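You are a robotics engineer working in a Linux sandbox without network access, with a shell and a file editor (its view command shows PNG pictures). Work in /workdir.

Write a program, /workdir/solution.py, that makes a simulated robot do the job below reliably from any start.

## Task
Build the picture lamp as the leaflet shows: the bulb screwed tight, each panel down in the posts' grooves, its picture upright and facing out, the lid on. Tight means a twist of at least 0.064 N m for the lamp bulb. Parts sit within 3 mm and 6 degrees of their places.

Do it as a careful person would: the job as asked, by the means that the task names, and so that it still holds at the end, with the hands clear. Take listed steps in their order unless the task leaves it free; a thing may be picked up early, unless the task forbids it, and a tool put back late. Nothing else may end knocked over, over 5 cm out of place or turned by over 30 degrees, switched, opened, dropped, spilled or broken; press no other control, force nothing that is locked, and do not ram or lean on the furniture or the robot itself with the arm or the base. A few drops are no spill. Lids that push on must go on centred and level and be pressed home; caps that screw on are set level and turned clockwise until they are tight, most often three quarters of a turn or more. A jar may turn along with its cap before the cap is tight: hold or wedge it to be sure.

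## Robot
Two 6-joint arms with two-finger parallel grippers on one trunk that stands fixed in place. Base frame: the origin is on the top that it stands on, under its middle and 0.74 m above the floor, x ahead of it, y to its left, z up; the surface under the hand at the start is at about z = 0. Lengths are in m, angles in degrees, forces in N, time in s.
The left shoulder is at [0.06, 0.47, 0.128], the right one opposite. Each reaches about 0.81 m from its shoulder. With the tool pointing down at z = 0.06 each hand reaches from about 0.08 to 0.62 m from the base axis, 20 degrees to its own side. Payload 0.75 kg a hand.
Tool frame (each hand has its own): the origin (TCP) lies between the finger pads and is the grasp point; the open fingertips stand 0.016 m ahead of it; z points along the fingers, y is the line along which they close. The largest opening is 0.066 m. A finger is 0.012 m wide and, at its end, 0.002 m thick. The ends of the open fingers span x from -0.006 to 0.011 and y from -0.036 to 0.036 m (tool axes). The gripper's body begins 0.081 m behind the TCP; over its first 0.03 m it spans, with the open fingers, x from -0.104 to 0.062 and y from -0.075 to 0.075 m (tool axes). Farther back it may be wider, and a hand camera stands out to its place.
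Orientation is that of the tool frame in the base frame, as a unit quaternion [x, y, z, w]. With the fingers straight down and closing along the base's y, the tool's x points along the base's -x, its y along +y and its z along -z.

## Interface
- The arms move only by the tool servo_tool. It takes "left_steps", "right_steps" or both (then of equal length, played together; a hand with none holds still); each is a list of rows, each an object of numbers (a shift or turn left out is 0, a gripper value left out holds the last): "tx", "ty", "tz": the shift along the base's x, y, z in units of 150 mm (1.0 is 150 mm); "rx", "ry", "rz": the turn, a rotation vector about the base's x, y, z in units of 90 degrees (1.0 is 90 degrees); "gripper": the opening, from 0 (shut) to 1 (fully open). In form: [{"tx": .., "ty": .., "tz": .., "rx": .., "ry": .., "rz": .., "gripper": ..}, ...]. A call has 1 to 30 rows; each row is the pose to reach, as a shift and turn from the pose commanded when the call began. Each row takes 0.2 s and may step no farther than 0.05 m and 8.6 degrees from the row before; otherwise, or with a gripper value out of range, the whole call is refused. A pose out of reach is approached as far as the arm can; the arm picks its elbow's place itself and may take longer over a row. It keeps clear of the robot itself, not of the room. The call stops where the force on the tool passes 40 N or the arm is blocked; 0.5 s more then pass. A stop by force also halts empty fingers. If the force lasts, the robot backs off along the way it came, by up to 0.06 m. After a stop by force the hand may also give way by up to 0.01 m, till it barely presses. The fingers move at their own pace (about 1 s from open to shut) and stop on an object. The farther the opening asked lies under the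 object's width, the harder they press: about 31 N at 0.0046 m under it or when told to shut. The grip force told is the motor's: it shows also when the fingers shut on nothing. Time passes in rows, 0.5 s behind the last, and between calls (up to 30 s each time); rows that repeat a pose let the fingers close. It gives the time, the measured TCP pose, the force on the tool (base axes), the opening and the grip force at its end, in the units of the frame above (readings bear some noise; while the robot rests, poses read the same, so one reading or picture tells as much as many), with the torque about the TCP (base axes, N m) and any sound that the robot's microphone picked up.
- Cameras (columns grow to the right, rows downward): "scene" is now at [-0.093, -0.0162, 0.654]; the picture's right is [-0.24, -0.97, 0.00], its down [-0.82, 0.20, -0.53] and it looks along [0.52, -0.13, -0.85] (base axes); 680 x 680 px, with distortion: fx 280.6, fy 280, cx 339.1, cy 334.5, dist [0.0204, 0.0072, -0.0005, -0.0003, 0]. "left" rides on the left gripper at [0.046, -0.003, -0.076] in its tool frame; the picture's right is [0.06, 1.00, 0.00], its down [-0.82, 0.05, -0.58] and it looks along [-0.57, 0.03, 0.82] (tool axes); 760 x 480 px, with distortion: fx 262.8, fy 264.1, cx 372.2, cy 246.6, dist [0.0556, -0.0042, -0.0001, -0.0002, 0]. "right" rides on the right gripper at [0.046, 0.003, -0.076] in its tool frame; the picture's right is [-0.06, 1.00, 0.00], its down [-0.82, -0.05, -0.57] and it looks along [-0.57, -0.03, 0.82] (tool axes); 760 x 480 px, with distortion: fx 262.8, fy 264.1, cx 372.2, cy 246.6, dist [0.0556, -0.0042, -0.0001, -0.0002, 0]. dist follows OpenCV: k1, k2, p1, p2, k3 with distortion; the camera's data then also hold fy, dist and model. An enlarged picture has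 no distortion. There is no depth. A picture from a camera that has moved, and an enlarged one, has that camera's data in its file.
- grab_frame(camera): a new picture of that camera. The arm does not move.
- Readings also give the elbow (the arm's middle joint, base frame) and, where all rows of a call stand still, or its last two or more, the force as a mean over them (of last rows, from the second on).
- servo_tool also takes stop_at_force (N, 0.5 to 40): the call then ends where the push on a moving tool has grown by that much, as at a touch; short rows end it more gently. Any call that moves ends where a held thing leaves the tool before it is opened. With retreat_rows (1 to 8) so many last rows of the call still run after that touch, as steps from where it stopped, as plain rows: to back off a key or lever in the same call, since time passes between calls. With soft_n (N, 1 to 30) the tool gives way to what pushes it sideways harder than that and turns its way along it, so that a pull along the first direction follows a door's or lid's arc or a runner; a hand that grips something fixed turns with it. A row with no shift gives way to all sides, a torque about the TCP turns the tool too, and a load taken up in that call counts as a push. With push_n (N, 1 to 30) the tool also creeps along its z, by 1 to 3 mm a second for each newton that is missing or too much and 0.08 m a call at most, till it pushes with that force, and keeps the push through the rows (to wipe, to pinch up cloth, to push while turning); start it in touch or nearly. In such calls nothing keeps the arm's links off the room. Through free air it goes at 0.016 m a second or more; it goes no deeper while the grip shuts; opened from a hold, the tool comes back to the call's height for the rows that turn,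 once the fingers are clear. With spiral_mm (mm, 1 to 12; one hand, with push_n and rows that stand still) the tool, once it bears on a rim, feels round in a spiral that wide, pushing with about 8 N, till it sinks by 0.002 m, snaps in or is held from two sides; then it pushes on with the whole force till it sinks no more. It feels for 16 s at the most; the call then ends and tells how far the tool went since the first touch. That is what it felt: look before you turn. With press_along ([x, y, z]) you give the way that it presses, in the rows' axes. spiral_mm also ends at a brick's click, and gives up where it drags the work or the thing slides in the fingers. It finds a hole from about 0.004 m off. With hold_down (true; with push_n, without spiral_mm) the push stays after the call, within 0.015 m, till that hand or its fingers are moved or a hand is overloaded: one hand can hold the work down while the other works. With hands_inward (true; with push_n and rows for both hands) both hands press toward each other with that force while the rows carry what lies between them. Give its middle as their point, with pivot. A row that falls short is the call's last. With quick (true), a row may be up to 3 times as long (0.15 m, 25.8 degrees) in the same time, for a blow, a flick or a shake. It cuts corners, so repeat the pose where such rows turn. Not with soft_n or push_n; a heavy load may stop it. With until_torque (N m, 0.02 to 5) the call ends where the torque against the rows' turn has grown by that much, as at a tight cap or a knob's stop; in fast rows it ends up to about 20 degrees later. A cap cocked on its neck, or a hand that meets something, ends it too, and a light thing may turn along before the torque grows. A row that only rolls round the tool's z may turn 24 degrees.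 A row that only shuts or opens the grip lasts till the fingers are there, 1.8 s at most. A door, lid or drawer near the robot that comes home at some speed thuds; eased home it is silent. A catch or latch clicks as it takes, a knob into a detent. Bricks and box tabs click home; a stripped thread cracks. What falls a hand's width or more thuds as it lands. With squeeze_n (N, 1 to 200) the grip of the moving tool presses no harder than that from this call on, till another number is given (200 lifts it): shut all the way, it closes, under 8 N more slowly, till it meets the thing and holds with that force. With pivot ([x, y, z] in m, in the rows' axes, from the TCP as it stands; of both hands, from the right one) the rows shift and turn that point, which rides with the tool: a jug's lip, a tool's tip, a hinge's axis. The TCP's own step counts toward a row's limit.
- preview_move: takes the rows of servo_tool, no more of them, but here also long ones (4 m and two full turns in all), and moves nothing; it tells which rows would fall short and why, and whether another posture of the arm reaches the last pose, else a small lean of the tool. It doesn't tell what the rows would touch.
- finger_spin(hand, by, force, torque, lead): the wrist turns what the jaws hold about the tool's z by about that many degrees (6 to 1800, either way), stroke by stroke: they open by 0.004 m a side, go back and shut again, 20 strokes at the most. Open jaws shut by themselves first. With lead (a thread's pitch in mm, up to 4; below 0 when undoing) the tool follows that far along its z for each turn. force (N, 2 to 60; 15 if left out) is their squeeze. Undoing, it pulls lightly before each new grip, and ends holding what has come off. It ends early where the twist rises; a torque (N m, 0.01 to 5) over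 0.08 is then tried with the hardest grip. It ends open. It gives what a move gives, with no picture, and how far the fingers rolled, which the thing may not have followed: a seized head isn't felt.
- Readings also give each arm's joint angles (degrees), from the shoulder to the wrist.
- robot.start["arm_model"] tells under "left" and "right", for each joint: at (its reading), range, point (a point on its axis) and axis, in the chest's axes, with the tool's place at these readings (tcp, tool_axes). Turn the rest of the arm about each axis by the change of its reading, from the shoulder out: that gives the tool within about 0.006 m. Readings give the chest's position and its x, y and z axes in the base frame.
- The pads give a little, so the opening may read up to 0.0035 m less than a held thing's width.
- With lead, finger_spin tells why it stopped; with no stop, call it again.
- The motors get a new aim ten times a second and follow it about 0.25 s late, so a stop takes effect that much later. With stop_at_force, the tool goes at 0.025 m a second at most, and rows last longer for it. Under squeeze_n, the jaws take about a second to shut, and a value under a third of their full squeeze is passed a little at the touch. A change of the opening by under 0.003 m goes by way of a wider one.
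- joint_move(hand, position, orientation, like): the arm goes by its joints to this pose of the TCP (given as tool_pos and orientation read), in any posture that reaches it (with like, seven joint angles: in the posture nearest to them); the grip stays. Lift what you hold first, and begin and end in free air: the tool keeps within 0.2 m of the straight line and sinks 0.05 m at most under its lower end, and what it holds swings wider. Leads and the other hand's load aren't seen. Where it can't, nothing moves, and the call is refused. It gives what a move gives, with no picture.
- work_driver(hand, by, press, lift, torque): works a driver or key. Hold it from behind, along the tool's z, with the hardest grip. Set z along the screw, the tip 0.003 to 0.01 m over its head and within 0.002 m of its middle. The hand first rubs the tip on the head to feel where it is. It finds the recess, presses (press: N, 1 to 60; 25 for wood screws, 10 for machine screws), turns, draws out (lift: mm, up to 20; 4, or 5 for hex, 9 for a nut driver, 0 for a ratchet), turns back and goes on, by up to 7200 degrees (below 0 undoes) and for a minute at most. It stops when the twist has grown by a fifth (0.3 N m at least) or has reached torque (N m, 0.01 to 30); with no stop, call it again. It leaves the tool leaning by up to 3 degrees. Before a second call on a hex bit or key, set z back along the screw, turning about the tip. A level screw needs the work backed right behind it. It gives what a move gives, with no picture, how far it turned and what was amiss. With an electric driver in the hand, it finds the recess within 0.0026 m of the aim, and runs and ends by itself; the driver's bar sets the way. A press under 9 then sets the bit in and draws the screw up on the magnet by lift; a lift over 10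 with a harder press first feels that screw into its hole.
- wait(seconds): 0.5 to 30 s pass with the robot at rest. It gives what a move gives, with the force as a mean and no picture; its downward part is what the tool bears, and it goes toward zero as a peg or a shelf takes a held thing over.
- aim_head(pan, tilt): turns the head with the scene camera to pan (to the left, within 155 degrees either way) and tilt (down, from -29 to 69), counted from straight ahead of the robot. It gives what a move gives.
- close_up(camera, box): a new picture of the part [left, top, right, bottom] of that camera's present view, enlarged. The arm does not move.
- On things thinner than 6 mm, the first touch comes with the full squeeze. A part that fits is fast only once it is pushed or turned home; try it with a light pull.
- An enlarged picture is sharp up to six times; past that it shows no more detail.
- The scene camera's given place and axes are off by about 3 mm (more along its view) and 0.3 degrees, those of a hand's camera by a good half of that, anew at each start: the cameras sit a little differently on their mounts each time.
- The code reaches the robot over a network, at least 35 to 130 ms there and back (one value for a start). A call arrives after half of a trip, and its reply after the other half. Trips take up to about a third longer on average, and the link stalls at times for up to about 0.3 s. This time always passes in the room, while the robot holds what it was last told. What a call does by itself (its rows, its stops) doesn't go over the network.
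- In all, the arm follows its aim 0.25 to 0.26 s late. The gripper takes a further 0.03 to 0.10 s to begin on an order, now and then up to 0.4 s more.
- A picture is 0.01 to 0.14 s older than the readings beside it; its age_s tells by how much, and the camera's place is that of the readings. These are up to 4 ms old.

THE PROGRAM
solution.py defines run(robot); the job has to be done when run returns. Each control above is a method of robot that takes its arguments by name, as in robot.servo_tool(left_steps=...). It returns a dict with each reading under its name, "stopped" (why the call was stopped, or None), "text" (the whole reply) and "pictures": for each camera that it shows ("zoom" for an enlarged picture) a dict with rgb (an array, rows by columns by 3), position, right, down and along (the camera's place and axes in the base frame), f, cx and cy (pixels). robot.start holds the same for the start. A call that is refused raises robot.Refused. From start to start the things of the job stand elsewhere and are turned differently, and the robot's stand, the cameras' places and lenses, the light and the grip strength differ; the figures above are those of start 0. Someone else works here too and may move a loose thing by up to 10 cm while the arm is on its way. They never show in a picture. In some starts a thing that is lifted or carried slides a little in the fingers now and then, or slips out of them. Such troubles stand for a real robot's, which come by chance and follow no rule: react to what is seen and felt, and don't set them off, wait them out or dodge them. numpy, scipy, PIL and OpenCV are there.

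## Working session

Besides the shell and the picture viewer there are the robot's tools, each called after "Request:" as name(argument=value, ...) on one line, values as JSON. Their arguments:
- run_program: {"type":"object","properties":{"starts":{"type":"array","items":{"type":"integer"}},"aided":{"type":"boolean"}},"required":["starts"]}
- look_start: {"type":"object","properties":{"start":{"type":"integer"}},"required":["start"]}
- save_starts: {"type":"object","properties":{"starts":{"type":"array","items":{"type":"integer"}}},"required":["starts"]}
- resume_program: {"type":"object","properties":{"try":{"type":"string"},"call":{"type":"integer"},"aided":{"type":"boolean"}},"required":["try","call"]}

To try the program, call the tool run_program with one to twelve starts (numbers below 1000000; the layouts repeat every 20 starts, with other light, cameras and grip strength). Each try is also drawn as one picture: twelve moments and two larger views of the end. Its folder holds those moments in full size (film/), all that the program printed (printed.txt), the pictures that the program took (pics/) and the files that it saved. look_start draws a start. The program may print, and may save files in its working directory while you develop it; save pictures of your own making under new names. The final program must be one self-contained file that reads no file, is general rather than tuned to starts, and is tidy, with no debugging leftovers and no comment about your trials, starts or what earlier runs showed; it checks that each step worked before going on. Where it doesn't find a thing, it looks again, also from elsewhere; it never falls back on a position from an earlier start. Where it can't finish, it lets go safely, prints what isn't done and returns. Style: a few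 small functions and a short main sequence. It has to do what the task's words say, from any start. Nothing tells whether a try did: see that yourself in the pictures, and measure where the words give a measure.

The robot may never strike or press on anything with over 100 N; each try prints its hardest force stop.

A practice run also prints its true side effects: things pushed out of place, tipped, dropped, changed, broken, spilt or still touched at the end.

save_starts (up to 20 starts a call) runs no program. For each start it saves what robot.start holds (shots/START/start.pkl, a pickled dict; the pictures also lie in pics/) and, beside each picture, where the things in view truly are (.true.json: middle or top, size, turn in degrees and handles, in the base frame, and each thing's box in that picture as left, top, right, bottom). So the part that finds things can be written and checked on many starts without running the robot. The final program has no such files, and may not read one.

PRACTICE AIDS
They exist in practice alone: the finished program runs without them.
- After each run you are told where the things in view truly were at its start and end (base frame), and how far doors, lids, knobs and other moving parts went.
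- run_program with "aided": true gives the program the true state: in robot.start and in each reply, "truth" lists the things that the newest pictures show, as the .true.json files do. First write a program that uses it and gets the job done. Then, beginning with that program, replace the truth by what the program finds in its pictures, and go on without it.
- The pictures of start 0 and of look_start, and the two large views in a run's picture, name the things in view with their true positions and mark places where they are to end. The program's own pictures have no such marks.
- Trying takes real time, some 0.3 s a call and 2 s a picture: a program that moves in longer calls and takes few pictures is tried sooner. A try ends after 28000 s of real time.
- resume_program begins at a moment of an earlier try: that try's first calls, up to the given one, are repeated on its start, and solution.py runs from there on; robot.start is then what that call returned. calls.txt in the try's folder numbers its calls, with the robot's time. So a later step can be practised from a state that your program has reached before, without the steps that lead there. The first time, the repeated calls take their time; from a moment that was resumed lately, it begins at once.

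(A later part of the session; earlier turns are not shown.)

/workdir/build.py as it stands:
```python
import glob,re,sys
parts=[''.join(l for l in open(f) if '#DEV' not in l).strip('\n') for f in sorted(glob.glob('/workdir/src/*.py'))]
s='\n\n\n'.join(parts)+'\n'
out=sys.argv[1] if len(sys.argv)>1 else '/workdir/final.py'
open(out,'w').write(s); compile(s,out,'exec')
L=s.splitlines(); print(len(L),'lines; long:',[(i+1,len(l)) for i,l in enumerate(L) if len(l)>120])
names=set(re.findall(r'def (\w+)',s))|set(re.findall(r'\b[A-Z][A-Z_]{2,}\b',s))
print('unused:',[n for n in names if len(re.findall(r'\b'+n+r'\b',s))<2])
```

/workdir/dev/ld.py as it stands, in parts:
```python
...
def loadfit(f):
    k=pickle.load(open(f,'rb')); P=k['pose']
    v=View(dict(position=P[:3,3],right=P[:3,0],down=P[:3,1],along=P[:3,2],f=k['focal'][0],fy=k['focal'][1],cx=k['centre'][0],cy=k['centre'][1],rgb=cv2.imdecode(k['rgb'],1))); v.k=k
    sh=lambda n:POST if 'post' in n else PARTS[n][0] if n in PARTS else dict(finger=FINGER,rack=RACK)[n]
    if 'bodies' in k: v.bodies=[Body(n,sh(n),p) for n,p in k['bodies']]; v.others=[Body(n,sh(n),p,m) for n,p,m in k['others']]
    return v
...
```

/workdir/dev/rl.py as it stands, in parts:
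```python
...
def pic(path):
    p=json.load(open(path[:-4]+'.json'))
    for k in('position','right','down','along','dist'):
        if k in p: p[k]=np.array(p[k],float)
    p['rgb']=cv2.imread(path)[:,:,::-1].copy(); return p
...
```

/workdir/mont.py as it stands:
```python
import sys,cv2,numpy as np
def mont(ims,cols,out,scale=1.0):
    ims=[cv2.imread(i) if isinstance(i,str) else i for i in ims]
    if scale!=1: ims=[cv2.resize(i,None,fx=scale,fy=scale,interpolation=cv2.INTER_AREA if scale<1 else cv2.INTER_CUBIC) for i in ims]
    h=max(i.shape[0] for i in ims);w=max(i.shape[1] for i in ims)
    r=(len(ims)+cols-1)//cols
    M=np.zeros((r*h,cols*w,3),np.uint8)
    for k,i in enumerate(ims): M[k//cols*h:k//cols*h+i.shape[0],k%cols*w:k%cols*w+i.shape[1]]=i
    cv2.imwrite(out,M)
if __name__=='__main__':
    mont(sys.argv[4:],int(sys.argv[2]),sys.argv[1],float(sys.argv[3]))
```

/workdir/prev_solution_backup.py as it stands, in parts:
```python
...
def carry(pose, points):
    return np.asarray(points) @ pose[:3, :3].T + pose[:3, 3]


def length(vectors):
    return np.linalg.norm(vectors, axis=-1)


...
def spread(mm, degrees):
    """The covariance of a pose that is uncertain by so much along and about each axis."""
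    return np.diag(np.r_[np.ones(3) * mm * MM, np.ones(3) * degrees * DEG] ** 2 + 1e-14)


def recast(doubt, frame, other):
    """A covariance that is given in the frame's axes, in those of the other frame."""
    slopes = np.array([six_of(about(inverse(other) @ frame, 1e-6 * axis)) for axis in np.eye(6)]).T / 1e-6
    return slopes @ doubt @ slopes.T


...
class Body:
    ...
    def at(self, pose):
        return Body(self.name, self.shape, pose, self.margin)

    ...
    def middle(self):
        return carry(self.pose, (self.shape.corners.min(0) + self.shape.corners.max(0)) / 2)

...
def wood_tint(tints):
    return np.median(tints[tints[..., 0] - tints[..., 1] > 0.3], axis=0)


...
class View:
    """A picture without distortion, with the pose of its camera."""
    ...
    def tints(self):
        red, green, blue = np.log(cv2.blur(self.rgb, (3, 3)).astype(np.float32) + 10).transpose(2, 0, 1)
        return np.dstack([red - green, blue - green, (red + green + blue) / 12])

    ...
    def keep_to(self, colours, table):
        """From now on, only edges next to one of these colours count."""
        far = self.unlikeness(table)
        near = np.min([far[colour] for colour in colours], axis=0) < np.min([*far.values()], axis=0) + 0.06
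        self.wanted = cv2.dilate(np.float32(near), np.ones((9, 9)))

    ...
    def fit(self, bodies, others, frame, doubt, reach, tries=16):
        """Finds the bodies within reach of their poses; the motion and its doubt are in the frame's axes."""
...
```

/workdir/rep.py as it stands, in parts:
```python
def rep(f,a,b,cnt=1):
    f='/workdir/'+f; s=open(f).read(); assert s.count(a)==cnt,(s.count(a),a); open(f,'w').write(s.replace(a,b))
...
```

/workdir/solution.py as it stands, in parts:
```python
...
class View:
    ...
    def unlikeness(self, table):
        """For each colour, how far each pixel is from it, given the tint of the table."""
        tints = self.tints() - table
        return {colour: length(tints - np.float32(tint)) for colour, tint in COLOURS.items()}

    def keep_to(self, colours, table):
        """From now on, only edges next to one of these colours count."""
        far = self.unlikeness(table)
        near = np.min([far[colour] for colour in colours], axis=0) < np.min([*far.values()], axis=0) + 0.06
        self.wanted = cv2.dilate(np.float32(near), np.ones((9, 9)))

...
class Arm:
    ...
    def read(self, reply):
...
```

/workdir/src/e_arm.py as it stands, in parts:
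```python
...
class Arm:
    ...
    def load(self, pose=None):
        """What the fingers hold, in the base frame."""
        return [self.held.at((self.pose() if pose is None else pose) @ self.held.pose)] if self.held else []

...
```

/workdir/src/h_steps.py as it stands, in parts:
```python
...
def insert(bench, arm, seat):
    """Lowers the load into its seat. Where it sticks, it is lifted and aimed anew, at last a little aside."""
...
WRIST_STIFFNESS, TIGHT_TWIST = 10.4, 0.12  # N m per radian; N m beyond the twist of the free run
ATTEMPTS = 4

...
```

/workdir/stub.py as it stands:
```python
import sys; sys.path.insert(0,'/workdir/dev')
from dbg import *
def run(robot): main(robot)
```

```bash
cd /workdir && cat > t8.py <<'E'
import sys; sys.path.insert(0,'dev')
from ld import *
from multiprocessing import Pool
cv2.setNumThreads(1)
R=pickle.load(open('v/t7.pkl','rb'))
B=[r for r in R if 'panel' in r[2] and r[3]>.68][::2]
def one(i):
    r=B[i]; v=loadfit(r[0]+'/'+r[1]+'.pkl'); rng=np.random.default_rng(i)
    side=next(l.split()[2] for l in open(r[0]+'/dev.txt') if l.split()[1]==r[1])
    ref=wood_tint(View(pic(r[0]+'/pics/000_%s.png'%dict(l='left',r='right')[side])).tints())
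    doubt=recast(spread([5,5,3],[1,1,2]),v.bodies[0].pose,v.k['tool']); true=v.bodies[0].at(v.k['move']@v.bodies[0].pose)
    t=v.tints(); out=[]
    for tab in ref,np.median(t[length(t-ref)<.25],0):
        v.keep_to([r[2].split()[0]],tab)
        f=v.fit(v.bodies,v.others,v.k['tool'],doubt,.018,40); out+=[f.found,length(carry(f.move,v.bodies[0].middle())-true.middle())*1e3]
    return out
with Pool(2) as p: A=np.array(p.map(one,range(len(B))))
for k,n in enumerate(['ref found','mm','local found','mm']): print(n,np.percentile(A[:,k],[0,5,25,50,75,95,100]))
for i in np.argsort(-A[:,[1,3]].max(1))[:8]: print(B[i][:3],A[i])
E
time python t8.py; grep -n "locate\|pick" runs/045_start305/dev.txt | grep panel
```

```text
ref found [0.53 0.76 0.83 0.87 0.9  0.94 0.95]
mm [0.03 0.13 0.38 0.87 2.1  3.9  7.35]
local found [0.51 0.75 0.84 0.87 0.9  0.94 0.95]
mm [0.03 0.13 0.39 0.86 2.17 4.   7.29]
('runs/045_start305', 'f084', 'yellow panel') [0.54 7.35 0.54 7.29]
('runs/028_start48', 'f083', 'blue panel') [0.76 5.24 0.77 5.16]
('runs/027_start56', 'f086', 'green panel') [0.88 5.2  0.88 5.2 ]
('runs/045_start315', 'f103', 'blue panel') [0.89 0.34 0.78 4.97]
('runs/045_start311', 'f104', 'green panel') [0.86 4.25 0.86 4.26]
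('runs/027_start57', 'f070', 'yellow panel') [0.81 4.09 0.81 4.07]
('runs/026_start34', 'f100', 'yellow panel') [0.87 4.05 0.87 4.05]
('runs/027_start57', 'f086', 'green panel') [0.87 3.9  0.87 3.9 ]
138:447   pick white panel left cost 0.1 lean 0 [384.3  64.4   3.1]
139:452   f073 l locate white panel 1 found 0.48 0.47 273 [-10.1  -1.2  -2.2   1.4  -0.3   0.7] gap 42.8
140:453   f074 l locate white panel 1 found 0.74 0.48 249 [-9.8 -2.1 -2.7  1.3  1.8  0.7] gap 42.8
141:455   f075 l locate white panel 1 found 0.83 0.03 211 [-2.2 -1.9  1.6  0.3  0.6 -0.1] gap 21.0
155:480   pick yellow panel left cost 0.1 lean 0 [245.9 171.7   4.5]
156:483   f083 l locate yellow panel 1 found 0.53 0.49 202 [-6.8 -9.3  3.3  0.1 -1.1 -0.2] gap 43.0
157:484   f084 l locate yellow panel 1 found 0.92 0.89 183 [-7.  -9.2 -3.4  0.  -0.6 -0.2] gap 43.0
158:486   f085 l locate yellow panel 1 found 0.87 0.37 213 [ 0.3  0.6  1.2 -0.2  0.2  0. ] gap 21.1
172:507   pick blue panel left cost 1.5 lean 0 [249.8  61.3   4.3]
173:510   f093 l locate blue panel 1 found 0.31 0.26 224 [-8.7 -1.2 -1.   0.2 -1.9  2.8] gap 43.1
174:511   f094 l locate blue panel 1 found 0.47 0.37 257 [-8.1 -2.9 -1.2 -0.3 -3.3  0.1] gap 43.1
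175:512   f095 l locate blue panel 1 found 0.45 0.43 154 [-6.5 -2.5 -1.7  0.4 -0.2  0.1] gap 43.1
183:618   pick blue panel left cost 2.9 lean 0 [244.2  61.4   2.8]
184:621   f102 l locate blue panel 1 found 0.86 0.70 169 [-4.4 -2.  -0.9  0.6 -0.3 -0.7] gap 43.2
185:623   f103 l locate blue panel 1 found 0.90 0.43 207 [ 1.7  0.4 -1.2 -0.1 -0.7  0.3] gap 21.0
199:651   pick green panel left cost 0.2 lean 0 [371.8 168.1   3.4]
200:654   f111 l locate green panel 1 found 0.91 0.87 176 [-0.2 -1.5 -3.4  0.7  0.5 -0.4] gap 43.1
201:656   f112 l locate green panel 1 found 0.78 0.29 212 [-0.9 -1.   1.   0.2 -0.2 -0.1] gap 21.0
real	1m24.682s
user	2m43.166s
sys	0m2.282s
```

```bash
cd /workdir && cat > t10.py <<'E'
import sys; sys.path.insert(0,'dev')
from ld import *
out=[]
for f in sorted(glob.glob('shots/*/start.pkl')):
    s=pickle.load(open(f,'rb'))
    for side in('left','right'):
        t=View(s['pictures'][side]).tints()[::3,::3].reshape(-1,3); a=wood_tint(t)
        d=t[:,0]-t[:,1]; m=(d>.45)&(t[:,2]>1)&(t[:,1]<-.2); b=np.median(t[m],0)
        m2=(d>.3)&(t[:,2]>1); c=np.median(t[m2],0)
        out.append((length(a-b),f.split('/')[1],side,a-b,b,m.mean(),c-b))
out.sort(key=lambda o:-o[0])
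print(len(out),np.percentile([o[0] for o in out],[50,90,99]))
for o in out[:12]: print(*o[1:5],'%.2f'%o[5],o[6])
B=np.array([o[4] for o in out]); print(np.percentile(B,[0,1,50,99,100],axis=0)); print(np.percentile(B[:,0]-B[:,1],[0,1,50,99,100]),min(o[5] for o in out))
E
time python t10.py
```

```text
358 [0.03 0.05 0.09]
922 right [-0.08  0.17 -0.03] [ 0.32 -0.39  1.24] 0.32 [-0.05  0.07 -0.  ]
931 right [-0.07  0.16 -0.04] [ 0.31 -0.4   1.22] 0.32 [-0.04  0.05 -0.01]
984 right [-0.07  0.13 -0.02] [ 0.34 -0.42  1.24] 0.40 [-0.03  0.05  0.  ]
1008 right [-0.04  0.07 -0.02] [ 0.28 -0.4   1.25] 0.37 [-0.02  0.03 -0.01]
970 right [-0.03  0.07 -0.03] [ 0.27 -0.41  1.24] 0.30 [-0.01  0.04 -0.01]
946 right [-0.04  0.07 -0.  ] [ 0.22 -0.39  1.23] 0.20 [-0.04  0.07  0.01]
926 right [-0.04  0.07 -0.01] [ 0.23 -0.4   1.25] 0.24 [-0.04  0.06  0.  ]
6 right [-0.04  0.07 -0.  ] [ 0.22 -0.39  1.26] 0.22 [-0.04  0.06  0.  ]
977 left [-0.02  0.06 -0.03] [ 0.27 -0.39  1.2 ] 0.42 [-0.    0.01 -0.  ]
906 right [-0.04  0.06 -0.01] [ 0.23 -0.4   1.22] 0.24 [-0.03  0.04  0.  ]
50008 right [-0.03  0.06 -0.02] [ 0.28 -0.39  1.25] 0.33 [-0.02  0.04 -0.01]
900 right [-0.02  0.07  0.  ] [ 0.23 -0.38  1.25] 0.21 [-0.02  0.07  0.01]
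[[ 0.15 -0.42  1.15]
 [ 0.18 -0.41  1.19]
 [ 0.23 -0.37  1.24]
 [ 0.28 -0.34  1.29]
 [ 0.34 -0.31  1.3 ]]
[0.53 0.54 0.6  0.68 0.76] 0.134251968503937
real	0m7.112s
user	0m4.269s
sys	0m2.130s
```

```bash
cd /workdir && python - <<'E'
from rep import *
import glob
f=[x for x in glob.glob('src/*.py') if 'def keep_to' in open(x).read()][0]
rep(f,'''        """From now on, only edges next to one of these colours count."""
        far = self.unlikeness(table)
''','''        """From now on, only edges next to one of these colours count. The table's tint need only be rough."""
        tints = self.tints()
        wood = length(tints - table) < 0.25
        far = self.unlikeness(np.median(tints[wood], axis=0) if wood.mean() > 0.1 else table)
''')
rep('src/h_steps.py','ATTEMPTS = 4','ATTEMPTS = 6')
E
python build.py good4.py; cp stub.py solution.py; cat dev/x.py | head -40
```

```text
1479 lines; long: []
unused: ['BORDER_REPLICATE', 'RETR_EXTERNAL', 'INTER_AREA', 'BORDER_TRANSPARENT', 'CHAIN_APPROX_SIMPLE', 'MORPH_OPEN', 'INTER_NEAREST', 'INTER_CUBIC', 'WAIST']
# development helpers for exploration runs
import numpy as np, pickle, os, time
from scipy.spatial.transform import Rotation as Rot
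np.set_printoptions(precision=1,suppress=True,linewidth=200)
class Log:
    def __init__(s,robot):
        s.r=robot; s.start=robot.start; s.Refused=robot.Refused; s.f=open('log.pkl','wb'); s.n=0
        s.put('start',{},robot.start,0)
    def put(s,name,kw,o,dt):
        o=dict(o); o['pictures']={c:{k:v for k,v in p.items() if k!='rgb'} for c,p in o.get('pictures',{}).items()}
        pickle.dump((s.n,name,kw,o,dt),s.f); s.f.flush()
    def __getattr__(s,name):
        def f(**kw):
            t=time.time(); o=getattr(s.r,name)(**kw); s.n+=1; s.put(name,kw,o,time.time()-t); return o
        return f
def down(yaw,pitch=0,roll=0):
    return Rot.from_euler('z',yaw,degrees=True).as_matrix()@np.diag([-1.,1,-1])@Rot.from_euler('yx',[pitch,roll],degrees=True).as_matrix()
class X:
    def __init__(s,robot):
        s.r=Log(robot); s.o=robot.start
        s.cmd={h:s.pose(h) for h in('left','right')}
    def pose(s,h): return np.array(s.o[h+'_tool_pos']),Rot.from_quat(s.o[h+'_orientation']).as_matrix()
    def rel(s,h,d,rv=(0,0,0),g=None,step=.03,hold=0,n=None,**kw):
        d=np.array(d,float); rv=np.array(rv,float)
        N=n or max(1,int(np.ceil(max(np.linalg.norm(d)/step,np.degrees(np.linalg.norm(rv))/8))))
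        if N>30-hold:
            s.rel(h,d/2,rv/2,g,step,0,**kw); return s.rel(h,d/2,rv/2,g,step,hold,**kw)
        rows=[]
        for i in list(range(1,N+1))+[N]*hold:
            a=d*i/N/.15; b=rv*i/N/(np.pi/2)
            r=dict(tx=a[0],ty=a[1],tz=a[2],rx=b[0],ry=b[1],rz=b[2])
            if g is not None: r['gripper']=g
            rows.append({k:float(v) for k,v in r.items()})
        s.o=s.r.servo_tool(**{h+'_steps':rows},**kw)
        p,R=s.cmd[h]; s.cmd[h]=(p+d,Rot.from_rotvec(rv).as_matrix()@R)
        if s.o['stopped']: print('STOP',s.o['stopped'])
        return s.o
    def go(s,h,p,R=None,**kw):
        p0,R0=s.cmd[h]
        if R is None: R=R0
```

Request:
run_program(starts=[400,402,410,411,412,413,414,415], aided=true)

```text
start 400: the program ran to its end; ended at 753 s after 428 calls; force stops 0; side effects: none; picture: runs/048_start400/film.png
truly, at the start (base frame, m): lamp base middle [0.173, -0.069, 0.022], turned 137.0 degrees; corner post middle [0.24, -0.182, 0.053], turned 90.0 degrees; corner post middle [0.24, -0.229, 0.053], turned 90.0 degrees; corner post middle [0.24, -0.276, 0.053], turned 0.0 degrees; corner post middle [0.24, -0.323, 0.053], turned -90.0 degrees; white picture panel middle [0.371, 0.06, 0.044], turned -90.0 degrees; yellow picture panel middle [0.241, 0.165, 0.044], turned -90.0 degrees; blue picture panel middle [0.241, 0.06, 0.044], turned -90.0 degrees; green picture panel middle [0.371, 0.165, 0.044], turned -90.0 degrees; lamp lid middle [0.367, -0.341, 0.021], turned -120.0 degrees; lamp bulb middle [0.333, -0.193, 0.033], turned -163.0 degrees; leaflet middle [0.554, -0.013, 0.133], turned -86.0 degrees; sun gear middle [0.32, 0.395, 0.028], turned -90.0 degrees; wiring chart middle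 [0.47, -0.496, 0.098], turned 0.0 degrees; shaft cap middle [0.24, 0.405, 0.006], turned 0.0 degrees
truly, at the end (base frame, m): lamp base middle [0.164, -0.006, 0.022], turned 104.0 degrees; corner post middle [0.193, 0.043, 0.062], turned 14.0 degrees; corner post middle [0.116, 0.023, 0.062], turned 104.0 degrees; corner post middle [0.213, -0.035, 0.062], turned -76.0 degrees; corner post middle [0.135, -0.054, 0.062], turned -166.0 degrees; white picture panel middle [0.154, 0.034, 0.067], turned -166.0 degrees; yellow picture panel middle [0.124, -0.015, 0.067], turned -76.0 degrees; blue picture panel middle [0.174, -0.046, 0.067], turned 14.0 degrees; green picture panel middle [0.204, 0.004, 0.067], turned 104.0 degrees; lamp lid middle [0.164, -0.005, 0.123], turned -166.0 degrees; lamp bulb middle [0.164, -0.006, 0.06], turned -163.0 degrees; shaft cap middle [0.24, 0.405, 0.006], turned 0.0 degrees; sun gear middle [0.32, 0.395, 0.028], turned -90.0 degrees; planet gear middle [0.298, 0.459, 0.009], turned -68.0 degrees; planet gear middle [0.232, 0.479, 0.009], turned -68.0 degrees; gearbox crank middle [0.41, 0.4, 0.016], turned -20.0 degrees
424 built
428 JUDGE 10 seen; bad [] order True

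start 402: the program ran to its end; ended at 723 s after 408 calls; force stops 0; side effects: none; picture: runs/048_start402/film.png
truly, at the start (base frame, m): lamp base middle [0.257, -0.011, 0.022], turned 103.0 degrees; corner post middle [0.24, -0.132, 0.053], turned 90.0 degrees; corner post middle [0.24, -0.179, 0.053], turned 90.0 degrees; corner post middle [0.24, -0.226, 0.053], turned 0.0 degrees; corner post middle [0.24, -0.273, 0.053], turned -90.0 degrees; white picture panel middle [0.371, 0.11, 0.044], turned -90.0 degrees; yellow picture panel middle [0.241, 0.215, 0.044], turned -90.0 degrees; blue picture panel middle [0.241, 0.11, 0.044], turned -90.0 degrees; green picture panel middle [0.371, 0.215, 0.044], turned -90.0 degrees; lamp lid middle [0.412, -0.197, 0.021], turned 88.0 degrees; lamp bulb middle [0.104, -0.277, 0.033], turned 84.0 degrees; wiring chart middle [0.47, -0.446, 0.098], turned 0.0 degrees; leaflet middle [0.602, -0.062, 0.133], turned -92.0 degrees; sun gear middle [0.32, 0.445, 0.028], turned -90.0 degrees; gearbox crank middle [0.41, 0.45, 0.016], turned -20.0 degrees
truly, at the end (base frame, m): lamp base middle [0.171, -0.002, 0.022], turned 132.0 degrees; corner post middle [0.174, 0.055, 0.062], turned 42.0 degrees; corner post middle [0.114, 0.001, 0.062], turned 130.0 degrees; corner post middle [0.227, -0.005, 0.062], turned -48.0 degrees; corner post middle [0.168, -0.058, 0.062], turned -138.0 degrees; white picture panel middle [0.14, -0.03, 0.067], turned -47.0 degrees; yellow picture panel middle [0.199, -0.033, 0.067], turned 42.0 degrees; green picture panel middle [0.143, 0.029, 0.067], turned -138.0 degrees; lamp lid middle [0.171, -0.002, 0.123], turned 132.0 degrees; shaft cap middle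 [0.24, 0.455, 0.006], turned 0.0 degrees; sun gear middle [0.32, 0.445, 0.028], turned -90.0 degrees; planet gear middle [0.298, 0.509, 0.009], turned -68.0 degrees; planet gear middle [0.232, 0.529, 0.009], turned -68.0 degrees; wiring chart middle [0.47, -0.446, 0.098], turned 0.0 degrees; gearbox crank middle [0.41, 0.45, 0.016], turned -20.0 degrees; middle carrier middle [0.383, 0.532, 0.02], turned -70.0 degrees
404 built
408 JUDGE 7 seen; bad [] order True

start 410: the program ran to its end; ended at 765 s after 484 calls; force stops 0; side effects: none; picture: runs/048_start410/film.png
truly, at the start (base frame, m): lamp base middle [0.136, -0.011, 0.022], turned 81.0 degrees; corner post middle [0.24, -0.132, 0.053], turned 90.0 degrees; corner post middle [0.24, -0.179, 0.053], turned 90.0 degrees; corner post middle [0.24, -0.226, 0.053], turned 0.0 degrees; corner post middle [0.24, -0.273, 0.053], turned -90.0 degrees; white picture panel middle [0.371, 0.11, 0.044], turned -90.0 degrees; yellow picture panel middle [0.241, 0.215, 0.044], turned -90.0 degrees; blue picture panel middle [0.241, 0.11, 0.044], turned -90.0 degrees; green picture panel middle [0.371, 0.215, 0.044], turned -90.0 degrees; lamp lid middle [0.346, -0.111, 0.021], turned -98.0 degrees; lamp bulb middle [0.324, -0.311, 0.033], turned 71.0 degrees; wiring chart middle [0.47, -0.446, 0.098], turned 0.0 degrees; leaflet middle [0.638, -0.064, 0.133], turned -81.0 degrees; sun gear middle [0.32, 0.445, 0.028], turned -90.0 degrees; gearbox crank middle [0.41, 0.45, 0.016], turned -20.0 degrees
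truly, at the end (base frame, m): lamp base middle [0.172, -0.002, 0.022], turned 34.0 degrees; corner post middle [0.183, 0.053, 0.062], turned 34.0 degrees; corner post middle [0.116, 0.009, 0.062], turned 124.0 degrees; corner post middle [0.227, -0.013, 0.062], turned -56.0 degrees; corner post middle [0.16, -0.058, 0.062], turned -147.0 degrees; white picture panel middle [0.195, -0.037, 0.067], turned 33.0 degrees; yellow picture panel middle [0.207, 0.02, 0.067], turned 124.0 degrees; blue picture panel middle [0.241, 0.11, 0.044], turned -90.0 degrees; green picture panel middle [0.371, 0.215, 0.044], turned -90.0 degrees; lamp lid middle [0.346, -0.111, 0.021], turned -98.0 degrees; lamp bulb middle [0.172, -0.002, 0.06], turned -90.0 degrees; shaft cap middle [0.24, 0.455, 0.006], turned 0.0 degrees; sun gear middle [0.32, 0.445, 0.028], turned -90.0 degrees; planet gear middle [0.298, 0.509, 0.009], turned -68.0 degrees; planet gear middle [0.232, 0.529, 0.009], turned -68.0 degrees; wiring chart middle [0.47, -0.446, 0.098], turned 0.0 degrees
330 Trouble: the yellow panel does not sit right
360 Trouble: the yellow panel is not where it was expected
390 Trouble: the yellow panel is not where it was expected
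421 Trouble: the yellow panel is not where it was expected
451 Trouble: the yellow panel is not where it was expected
481 Trouble: the yellow panel is not where it was expected
481 NOT DONE the yellow panel

start 411: the program ran to its end; ended at 766 s after 440 calls; force stops 0; side effects: none; picture: runs/048_start411/film.png
truly, at the start (base frame, m): lamp base middle [0.176, -0.029, 0.022], turned 151.0 degrees; corner post middle [0.24, -0.132, 0.053], turned 90.0 degrees; corner post middle [0.24, -0.179, 0.053], turned 90.0 degrees; corner post middle [0.24, -0.226, 0.053], turned 0.0 degrees; corner post middle [0.24, -0.273, 0.053], turned -90.0 degrees; white picture panel middle [0.371, 0.11, 0.044], turned -90.0 degrees; yellow picture panel middle [0.241, 0.215, 0.044], turned -90.0 degrees; blue picture panel middle [0.241, 0.11, 0.044], turned -90.0 degrees; green picture panel middle [0.371, 0.215, 0.044], turned -90.0 degrees; lamp lid middle [0.375, -0.148, 0.021], turned -122.0 degrees; lamp bulb middle [0.109, -0.308, 0.033], turned 118.0 degrees; leaflet middle [0.629, 0.011, 0.133], turned -93.0 degrees; wiring chart middle [0.47, -0.446, 0.098], turned 0.0 degrees
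truly, at the end (base frame, m): lamp base middle [0.178, -0.003, 0.022], turned 133.0 degrees; corner post middle [0.18, 0.054, 0.062], turned 43.0 degrees; corner post middle [0.121, -0.001, 0.062], turned 133.0 degrees; corner post middle [0.234, -0.005, 0.062], turned -48.0 degrees; corner post middle [0.175, -0.059, 0.062], turned -138.0 degrees; white picture panel middle [0.147, -0.031, 0.067], turned -47.0 degrees; yellow picture panel middle [0.206, -0.034, 0.067], turned 42.0 degrees; green picture panel middle [0.15, 0.027, 0.067], turned -137.0 degrees; lamp lid middle [0.178, -0.003, 0.123], turned -137.0 degrees; shaft cap middle [0.24, 0.455, 0.006], turned 0.0 degrees; sun gear middle [0.32, 0.445, 0.028], turned -90.0 degrees; planet gear middle [0.298, 0.509, 0.009], turned -68.0 degrees; planet gear middle [0.232, 0.529, 0.009], turned -68.0 degrees; wiring chart middle [0.47, -0.446, 0.098], turned 0.0 degrees; gearbox crank middle [0.41, 0.45, 0.016], turned -20.0 degrees; middle carrier middle [0.383, 0.532, 0.02], turned -70.0 degrees
383 Trouble: the right arm was stopped: stopped in row 6 (right hand): the held thing left the tool; the commanded pose is now the measured one
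436 built
440 JUDGE 7 seen; bad [] order True

start 412: the program ran to its end; ended at 762 s after 421 calls; force stops 0; side effects: none; picture: runs/048_start412/film.png
truly, at the start (base frame, m): lamp base middle [0.316, -0.09, 0.022], turned 6.0 degrees; corner post middle [0.19, -0.182, 0.053], turned 90.0 degrees; corner post middle [0.19, -0.229, 0.053], turned 90.0 degrees; corner post middle [0.19, -0.276, 0.053], turned 0.0 degrees; corner post middle [0.19, -0.323, 0.053], turned -90.0 degrees; white picture panel middle [0.321, 0.06, 0.044], turned -90.0 degrees; yellow picture panel middle [0.191, 0.165, 0.044], turned -90.0 degrees; blue picture panel middle [0.191, 0.06, 0.044], turned -90.0 degrees; green picture panel middle [0.321, 0.165, 0.044], turned -90.0 degrees; lamp lid middle [0.081, -0.222, 0.021], turned -144.0 degrees; lamp bulb middle [0.154, -0.098, 0.033], turned -167.0 degrees; wiring chart middle [0.42, -0.496, 0.098], turned 0.0 degrees; leaflet middle [0.545, -0.125, 0.133], turned -96.0 degrees; gearbox crank middle [0.36, 0.4, 0.016], turned -20.0 degrees; sun gear middle [0.27, 0.395, 0.028], turned -90.0 degrees
truly, at the end (base frame, m): lamp base middle [0.261, -0.04, 0.022], turned 29.0 degrees; corner post middle [0.277, 0.014, 0.062], turned 29.0 degrees; corner post middle [0.206, -0.024, 0.062], turned 119.0 degrees; corner post middle [0.315, -0.056, 0.062], turned -61.0 degrees; corner post middle [0.245, -0.095, 0.062], turned -151.0 degrees; white picture panel middle [0.241, -0.004, 0.067], turned -151.0 degrees; yellow picture panel middle [0.224, -0.06, 0.067], turned -61.0 degrees; blue picture panel middle [0.281, -0.077, 0.067], turned 28.0 degrees; green picture panel middle [0.297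, -0.02, 0.067], turned 119.0 degrees; lamp lid middle [0.261, -0.04, 0.123], turned -151.0 degrees; sun gear middle [0.27, 0.395, 0.028], turned -90.0 degrees; shaft cap middle [0.19, 0.405, 0.006], turned 0.0 degrees; planet gear middle [0.248, 0.459, 0.009], turned -68.0 degrees; gearbox crank middle [0.36, 0.4, 0.016], turned -20.0 degrees; planet gear middle [0.182, 0.479, 0.009], turned -68.0 degrees; middle carrier middle [0.333, 0.482, 0.02], turned -70.0 degrees
417 built
421 JUDGE 9 seen; bad [] order True

start 413: the program ran to its end; ended at 768 s after 416 calls; force stops 0; side effects: none; picture: runs/048_start413/film.png
truly, at the start (base frame, m): lamp base middle [0.179, -0.026, 0.022], turned 105.0 degrees; corner post middle [0.24, -0.132, 0.053], turned 90.0 degrees; corner post middle [0.24, -0.179, 0.053], turned 90.0 degrees; corner post middle [0.24, -0.226, 0.053], turned 0.0 degrees; corner post middle [0.24, -0.273, 0.053], turned -90.0 degrees; white picture panel middle [0.371, 0.11, 0.044], turned -90.0 degrees; yellow picture panel middle [0.241, 0.215, 0.044], turned -90.0 degrees; blue picture panel middle [0.241, 0.11, 0.044], turned -90.0 degrees; green picture panel middle [0.371, 0.215, 0.044], turned -90.0 degrees; lamp lid middle [0.388, -0.16, 0.021], turned 123.0 degrees; lamp bulb middle [0.136, -0.146, 0.033], turned 178.0 degrees; wiring chart middle [0.47, -0.446, 0.098], turned 0.0 degrees; leaflet middle [0.611, 0.022, 0.133], turned -90.0 degrees; sun gear middle [0.32, 0.445, 0.028], turned -90.0 degrees; gearbox crank middle [0.41, 0.45, 0.016], turned -20.0 degrees; shaft cap middle [0.24, 0.455, 0.006], turned 0.0 degrees
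truly, at the end (base frame, m): lamp base middle [0.171, -0.002, 0.022], turned 129.0 degrees; corner post middle [0.178, 0.055, 0.062], turned 39.0 degrees; corner post middle [0.115, 0.005, 0.062], turned 128.0 degrees; corner post middle [0.228, -0.008, 0.062], turned -52.0 degrees; corner post middle [0.165, -0.058, 0.062], turned -141.0 degrees; white picture panel middle [0.146, 0.031, 0.067], turned -141.0 degrees; yellow picture panel middle [0.138, -0.027, 0.067], turned -51.0 degrees; blue picture panel middle [0.197, -0.034, 0.067], turned 38.0 degrees; green picture panel middle [0.204, 0.024, 0.067], turned 129.0 degrees; lamp lid middle [0.172, -0.002, 0.123], turned 128.0 degrees; shaft cap middle [0.24, 0.455, 0.006], turned 0.0 degrees; sun gear middle [0.32, 0.445, 0.028], turned -90.0 degrees; planet gear middle [0.298, 0.509, 0.009], turned -68.0 degrees; planet gear middle [0.232, 0.529, 0.009], turned -68.0 degrees; wiring chart middle [0.47, -0.446, 0.098], turned 0.0 degrees; gearbox crank middle [0.41, 0.45, 0.016], turned -20.0 degrees
412 built
416 JUDGE 9 seen; bad [] order True

start 414: the program ran to its end; ended at 713 s after 406 calls; force stops 0; side effects: none; picture: runs/048_start414/film.png
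truly, at the start (base frame, m): lamp base middle [0.389, -0.085, 0.022], turned 136.0 degrees; corner post middle [0.24, -0.132, 0.053], turned 90.0 degrees; corner post middle [0.24, -0.179, 0.053], turned 90.0 degrees; corner post middle [0.24, -0.226, 0.053], turned 0.0 degrees; corner post middle [0.24, -0.273, 0.053], turned -90.0 degrees; white picture panel middle [0.371, 0.11, 0.044], turned -90.0 degrees; yellow picture panel middle [0.241, 0.215, 0.044], turned -90.0 degrees; blue picture panel middle [0.241, 0.11, 0.044], turned -90.0 degrees; green picture panel middle [0.371, 0.215, 0.044], turned -90.0 degrees; lamp lid middle [0.373, -0.282, 0.021], turned 153.0 degrees; lamp bulb middle [0.174, -0.219, 0.033], turned -95.0 degrees; wiring chart middle [0.47, -0.446, 0.098], turned 0.0 degrees; leaflet middle [0.594, 0.053, 0.133], turned -93.0 degrees; sun gear middle [0.32, 0.445, 0.028], turned -90.0 degrees; gearbox crank middle [0.41, 0.45, 0.016], turned -20.0 degrees; shaft cap middle [0.24, 0.455, 0.006], turned 0.0 degrees
truly, at the end (base frame, m): lamp base middle [0.175, -0.007, 0.022], turned 133.0 degrees; corner post middle [0.178, 0.049, 0.062], turned 43.0 degrees; corner post middle [0.119, -0.005, 0.062], turned 133.0 degrees; corner post middle [0.232, -0.009, 0.062], turned -47.0 degrees; corner post middle [0.173, -0.064, 0.062], turned -137.0 degrees; white picture panel middle [0.145, -0.036, 0.067], turned -47.0 degrees; yellow picture panel middle [0.204, -0.038, 0.067], turned 43.0 degrees; green picture panel middle [0.147, 0.023, 0.067], turned -137.0 degrees; lamp lid middle [0.175, -0.008, 0.123], turned 133.0 degrees; shaft cap middle [0.24, 0.455, 0.006], turned 0.0 degrees; sun gear middle [0.32, 0.445, 0.028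], turned -90.0 degrees; planet gear middle [0.298, 0.509, 0.009], turned -68.0 degrees; planet gear middle [0.232, 0.529, 0.009], turned -68.0 degrees; wiring chart middle [0.47, -0.446, 0.098], turned 0.0 degrees; gearbox crank middle [0.41, 0.45, 0.016], turned -20.0 degrees; middle carrier middle [0.383, 0.532, 0.02], turned -70.0 degrees
402 built
406 JUDGE 7 seen; bad [] order True

start 415: the program ran to its end; ended at 840 s after 446 calls; force stops 0; side effects: none; picture: runs/048_start415/film.png
truly, at the start (base frame, m): lamp base middle [0.357, -0.087, 0.022], turned 92.0 degrees; corner post middle [0.24, -0.082, 0.053], turned 90.0 degrees; corner post middle [0.24, -0.129, 0.053], turned 90.0 degrees; corner post middle [0.24, -0.176, 0.053], turned 0.0 degrees; corner post middle [0.24, -0.223, 0.053], turned -90.0 degrees; white picture panel middle [0.371, 0.16, 0.044], turned -90.0 degrees; yellow picture panel middle [0.241, 0.265, 0.044], turned -90.0 degrees; blue picture panel middle [0.241, 0.16, 0.044], turned -90.0 degrees; green picture panel middle [0.371, 0.265, 0.044], turned -90.0 degrees; lamp lid middle [0.449, -0.222, 0.021], turned -77.0 degrees; lamp bulb middle [0.159, -0.067, 0.033], turned 29.0 degrees; leaflet middle [0.593, 0.152, 0.133], turned -72.0 degrees; wiring chart middle [0.47, -0.396, 0.098], turned 0.0 degrees; sun gear middle [0.32, 0.495, 0.028], turned -90.0 degrees; gearbox crank middle [0.41, 0.5, 0.016], turned -20.0 degrees; shaft cap middle [0.24, 0.505, 0.006], turned 0.0 degrees
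truly, at the end (base frame, m): lamp base middle [0.171, 0.024, 0.022], turned 72.0 degrees; corner post middle [0.146, 0.075, 0.062], turned 72.0 degrees; corner post middle [0.222, 0.049, 0.062], turned -18.0 degrees; corner post middle [0.121, -0.001, 0.062], turned 162.0 degrees; corner post middle [0.197, -0.026, 0.062], turned -108.0 degrees; white picture panel middle [0.185, 0.064, 0.067], turned 162.0 degrees; yellow picture panel middle [0.132, 0.037, 0.067], turned -108.0 degrees; blue picture panel middle [0.159, -0.015, 0.067], turned -18.0 degrees; green picture panel middle [0.211, 0.011, 0.067], turned 72.0 degrees; lamp lid middle [0.171, 0.024, 0.123], turned 162.0 degrees; shaft cap middle [0.24, 0.505, 0.006], turned 0.0 degrees; sun gear middle [0.32, 0.495, 0.028], turned -90.0 degrees; wiring chart middle [0.47, -0.396, 0.098], turned 0.0 degrees; planet gear middle [0.298, 0.559, 0.009], turned -68.0 degrees; planet gear middle [0.232, 0.579, 0.009], turned -68.0 degrees; gearbox crank middle [0.41, 0.5, 0.016], turned -20.0 degrees
397 Trouble: the lid is not where it was expected
442 built
446 JUDGE 9 seen; bad [] order True
```

```bash
cd /workdir; cp good4.py solution.py; sed -n '/STEP 9/,$p' runs/048_start410/dev.txt | cut -c1-170 | head -50; python nm.py 048 | cut -c1-600
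```

```text
301 STEP 9 the yellow panel real 673
301   pick yellow panel left cost 0.1 lean 0 [243.2 217.6   4. ]
304   f071 l locate yellow panel 1 found 0.80 0.45 187 [-3.  -2.5 -2.5 -0.4  0.4 -0.5] gap 43.1
306   f072 l locate yellow panel 1 found 0.71 0.46 185 [ 0.1  0.4  0.7 -0.1  0.   0.2] gap 20.7
312   f073 l check_load yellow panel 1 found 0.90 0.80 143 [ 0.4  0.6  0.3  0.2  0.1 -0.2] gap 1.9
313   f074 l sight_lamp base 7 found 0.72 0.69 756 [0.  0.8 1.1 0.2 0.1 0.2] gap 1.9
315   f075 l check_load yellow panel 1 found 0.91 0.81 141 [-0.   0.   0.3  0.   0.  -0. ] gap 1.9
316   f076 l sight_lamp base 7 found 0.73 0.71 760 [-0.  -0.4 -0.3 -0.1 -0.1 -0. ] gap 1.9
319    dip 3 [ 0.8  0.5 -4.7  0.8 -0.3 -0.2]
320    entered [70.9]
321   f077 l has_swung yellow panel 1 found 0.89 0.78 114 [ 0.  -0.1  0.  -0.1 -0.   0. ] gap 1.9
321    swung [0.  0.6]
322    pressed [-1.3]
328   f078 l sight_lamp base 7 found 0.74 0.70 958 [ 0.1  0.3  0.1  0.1 -0.1 -0. ] gap 66.0
329   f079 l settle yellow panel 1 found 0.52 0.40 112 [ 0.   0.  -0.1 -0.1  0.1 -0.1] gap 66.0
330   f080 l settle yellow panel 1 found 0.60 0.61 136 [0.2 0.1 1.2 0.1 0.1 0. ] gap 66.0
330    seated [ 0.2 -0.1  1.2  0.2 -0.   0. ]
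330 !! Trouble: the yellow panel does not sit right
350   f081 survey [172.8  -1.2] ['lid 0.88', 'yel 0.65', 'blu 0.65', 'gre 0.77']
353   f082 l sight_lamp base 7 found 0.74 0.70 960 [-0.3  0.4  0.4  0.  -0.1  0.3] gap 66.0
354   f083 l settle yellow panel 1 found 0.58 0.32 115 [ 0.   0.   0.3 -0.1  0.2 -0.1] gap 66.0
355   f084 l settle yellow panel 1 found 0.61 0.62 126 [-0.  -0.1  0.6 -0.1  0.3 -0.1] gap 66.0
355    seated [ 0.  -0.   0.3  0.1  0.2 -0.1]
355   pick yellow panel left cost 1.3 lean 0 [223.   18.3   3.2]
358   f085 l locate yellow panel 1 found 0.29 0.03 175 [ 2.9  1.5 -0.3 -0.1  0.2 -0. ] gap 42.8
359   f086 l locate yellow panel 1 found 0.30 0.08 166 [ 3.2  1.1 -0.4 -0.1  0.2 -0. ] gap 42.8
360   f087 l locate yellow panel 1 found 0.46 0.45 187 [-21.6  -7.5   2.8   0.8  -1.1  -0.1] gap 42.8
360 !! Trouble: the yellow panel is not where it was expected
380   f088 survey [172.8  -1.2] ['lid 0.88', 'yel 0.45', 'blu 0.64', 'gre 0.78']
383   f089 l sight_lamp base 7 found 0.74 0.70 961 [-0.4  0.3  0.1  0.1  0.   0.4] gap 66.0
384   f090 l settle yellow panel 1 found 0.54 0.09 113 [ 0.   0.   0.  -0.1  0.1 -0.1] gap 66.0
385   f091 l settle yellow panel 1 found 0.59 0.39 129 [ 0.1  0.   0.8 -0.1  0.1 -0.1] gap 66.0
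385    seated [ 0.1 -0.   0.8  0.   0.2 -0.1]
385   pick yellow panel left cost 1.3 lean 0 [223.1  18.3   3.2]
388   f092 l locate yellow panel 1 found 0.30 0.01 176 [ 2.8  1.9 -0.4 -0.1  0.2  0. ] gap 42.7
389   f093 l locate yellow panel 1 found 0.30 0.03 165 [ 3.1  1.6 -0.3 -0.2  0.2  0. ] gap 42.7
390   f094 l locate yellow panel 1 found 0.45 0.45 182 [-20.9  -8.3   2.7   0.7  -1.2  -0. ] gap 42.7
390 !! Trouble: the yellow panel is not where it was expected
410   f095 survey [172.8  -1.2] ['lid 0.88', 'yel 0.32', 'blu 0.64', 'gre 0.77']
413   f096 l sight_lamp base 7 found 0.74 0.69 971 [-0.3  0.2  0.1  0.1 -0.   0.3] gap 66.1
414   f097 l settle yellow panel 1 found 0.54 0.55 111 [ 0.  -0.   0.5  0.   0.2 -0.1] gap 66.1
415   f098 l settle yellow panel 1 found 0.59 0.59 121 [ 0.3  0.2  0.5  0.1 -0.  -0. ] gap 66.1
416   f099 l settle yellow panel 1 found 0.60 0.61 119 [ 0.3  0.2  0.5 -0.1 -0.2  0. ] gap 66.1
416    seated [ 0.3  0.   0.5 -0.2 -0.1  0. ]
416   pick yellow panel left cost 1.3 lean 0 [223.1  18.3   3.2]
419   f100 l locate yellow panel 1 found 0.29 0.02 177 [ 2.7  2.  -0.3 -0.2  0.2  0. ] gap 43.2
420   f101 l locate yellow panel 1 found 0.30 0.08 167 [ 3.5  1.2 -0.9 -0.2  0.   0.1] gap 43.2
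421   f102 l locate yellow panel 1 found 0.46 0.47 185 [-21.7  -7.1   3.1   0.8  -1.1  -0. ] gap 43.2
421 !! Trouble: the yellow panel is not where it was expected
441   f103 survey [172.8  -1.2] ['lid 0.88', 'yel 0.22', 'blu 0.65', 'gre 0.77']
048_start400 
048_start402 
048_start410 f027 sight_lamp base 0.32 | f079 settle yellow panel 0.52 | f080 settle yellow panel 0.60 | 330 !! Trouble: the yellow panel does not sit right | f083 settle yellow panel 0.58 | f084 settle yellow panel 0.61 | f085 locate yellow panel 0.29 | f086 locate yellow panel 0.30 | f087 locate yellow panel 0.46 | 360 !! Trouble: the yellow panel is not where it was expecte | f090 settle yellow panel 0.54 | f091 settle yellow panel 0.59 | f092 locate yellow panel 0.30 | f093 locate yellow panel 0.30 | f094 locate yellow panel 0.45 | 390 !! Trouble: the yellow panel is not where it was expec
048_start411 383 !! Trouble: the right arm was stopped: stopped in row 6  | f100 settle lid 0.20 | f101 settle lid 0.22 | f102 settle lid 0.22
048_start412 293 pick yellow panel left cost 1.6 lean -12 | 356 pick green panel left cost 1.7 lean -12 | 381 pressed panel 5.4 | 382 pressed panel 5.5
048_start413 315 pressed panel 3.1 | 316 pressed panel 3.1 | f088 locate green panel 0.56
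048_start414 
048_start415 f101 locate lid 0.05 | f102 locate lid 0.04 | f103 locate lid 0.11 | 397 !! Trouble: the lid is not where it was expected
```

```bash
cd /workdir && D=runs/048_start410; python - <<'E'
import sys; sys.path.insert(0,'dev')
from ld import *
D='runs/048_start410/'
v=loadfit(D+'f079.pkl')
mont([v.rgb[:,:,::-1],D+'f079.jpg',D+'f078.jpg',D+'f027.jpg'],2,'v/a.png')
E
sed -n '/STEP 4/,/STEP 5/p' $D/dev.txt | cut -c1-150
```

```text
160 STEP 4 post 1 real 382
160   pick post right cost 0.0 lean 0 [ 242.7 -131.7    5. ]
163    grooves [114.4   2.2]
164   f030 r locate post 1 found 0.80 0.71 384 [ 0.6  2.6  0.7 -0.3  0.   0. ] gap 55.6
166   f031 r locate post 1 found 0.79 0.68 423 [ 0.  -0.9  0.2 -0.1 -0.  -0. ] gap 33.5
172   f032 r check_load post 1 found 0.79 0.67 328 [ 0.5 -0.2  0.5 -0.1 -0.2  0. ] gap 15.3
173   f033 r sight_lamp base 2 found 0.90 0.91 425 [ 1.2 -1.4 -0.1 -0.1 -0.1 -0.2] gap 15.3
175   f034 r check_load post 1 found 0.78 0.66 320 [ 0.4  0.3 -0.1  0.2 -0.2 -0. ] gap 15.3
176   f035 r sight_lamp base 2 found 0.91 0.91 461 [ 0.4 -0.9  0.2 -0.2  0.  -0.1] gap 15.3
180    dip 4 [ 0.1 -0.1 -1.8 -0.   0.  -0. ]
181    entered [0.1]
182    pressed [0.]
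188   f036 r sight_lamp base 2 found 0.79 0.79 644 [-1.1  1.  -0.1  0.2  0.1 -0. ] gap 65.8
189   f037 r settle post 1 found 0.74 0.74 510 [ 0.   0.1 -0.  -0.3  0.1  0.2] gap 65.8
189    seated [ 0.   0.  -0.  -0.2  0.2  0.2]
189 STEP 5 post 2 real 437
```

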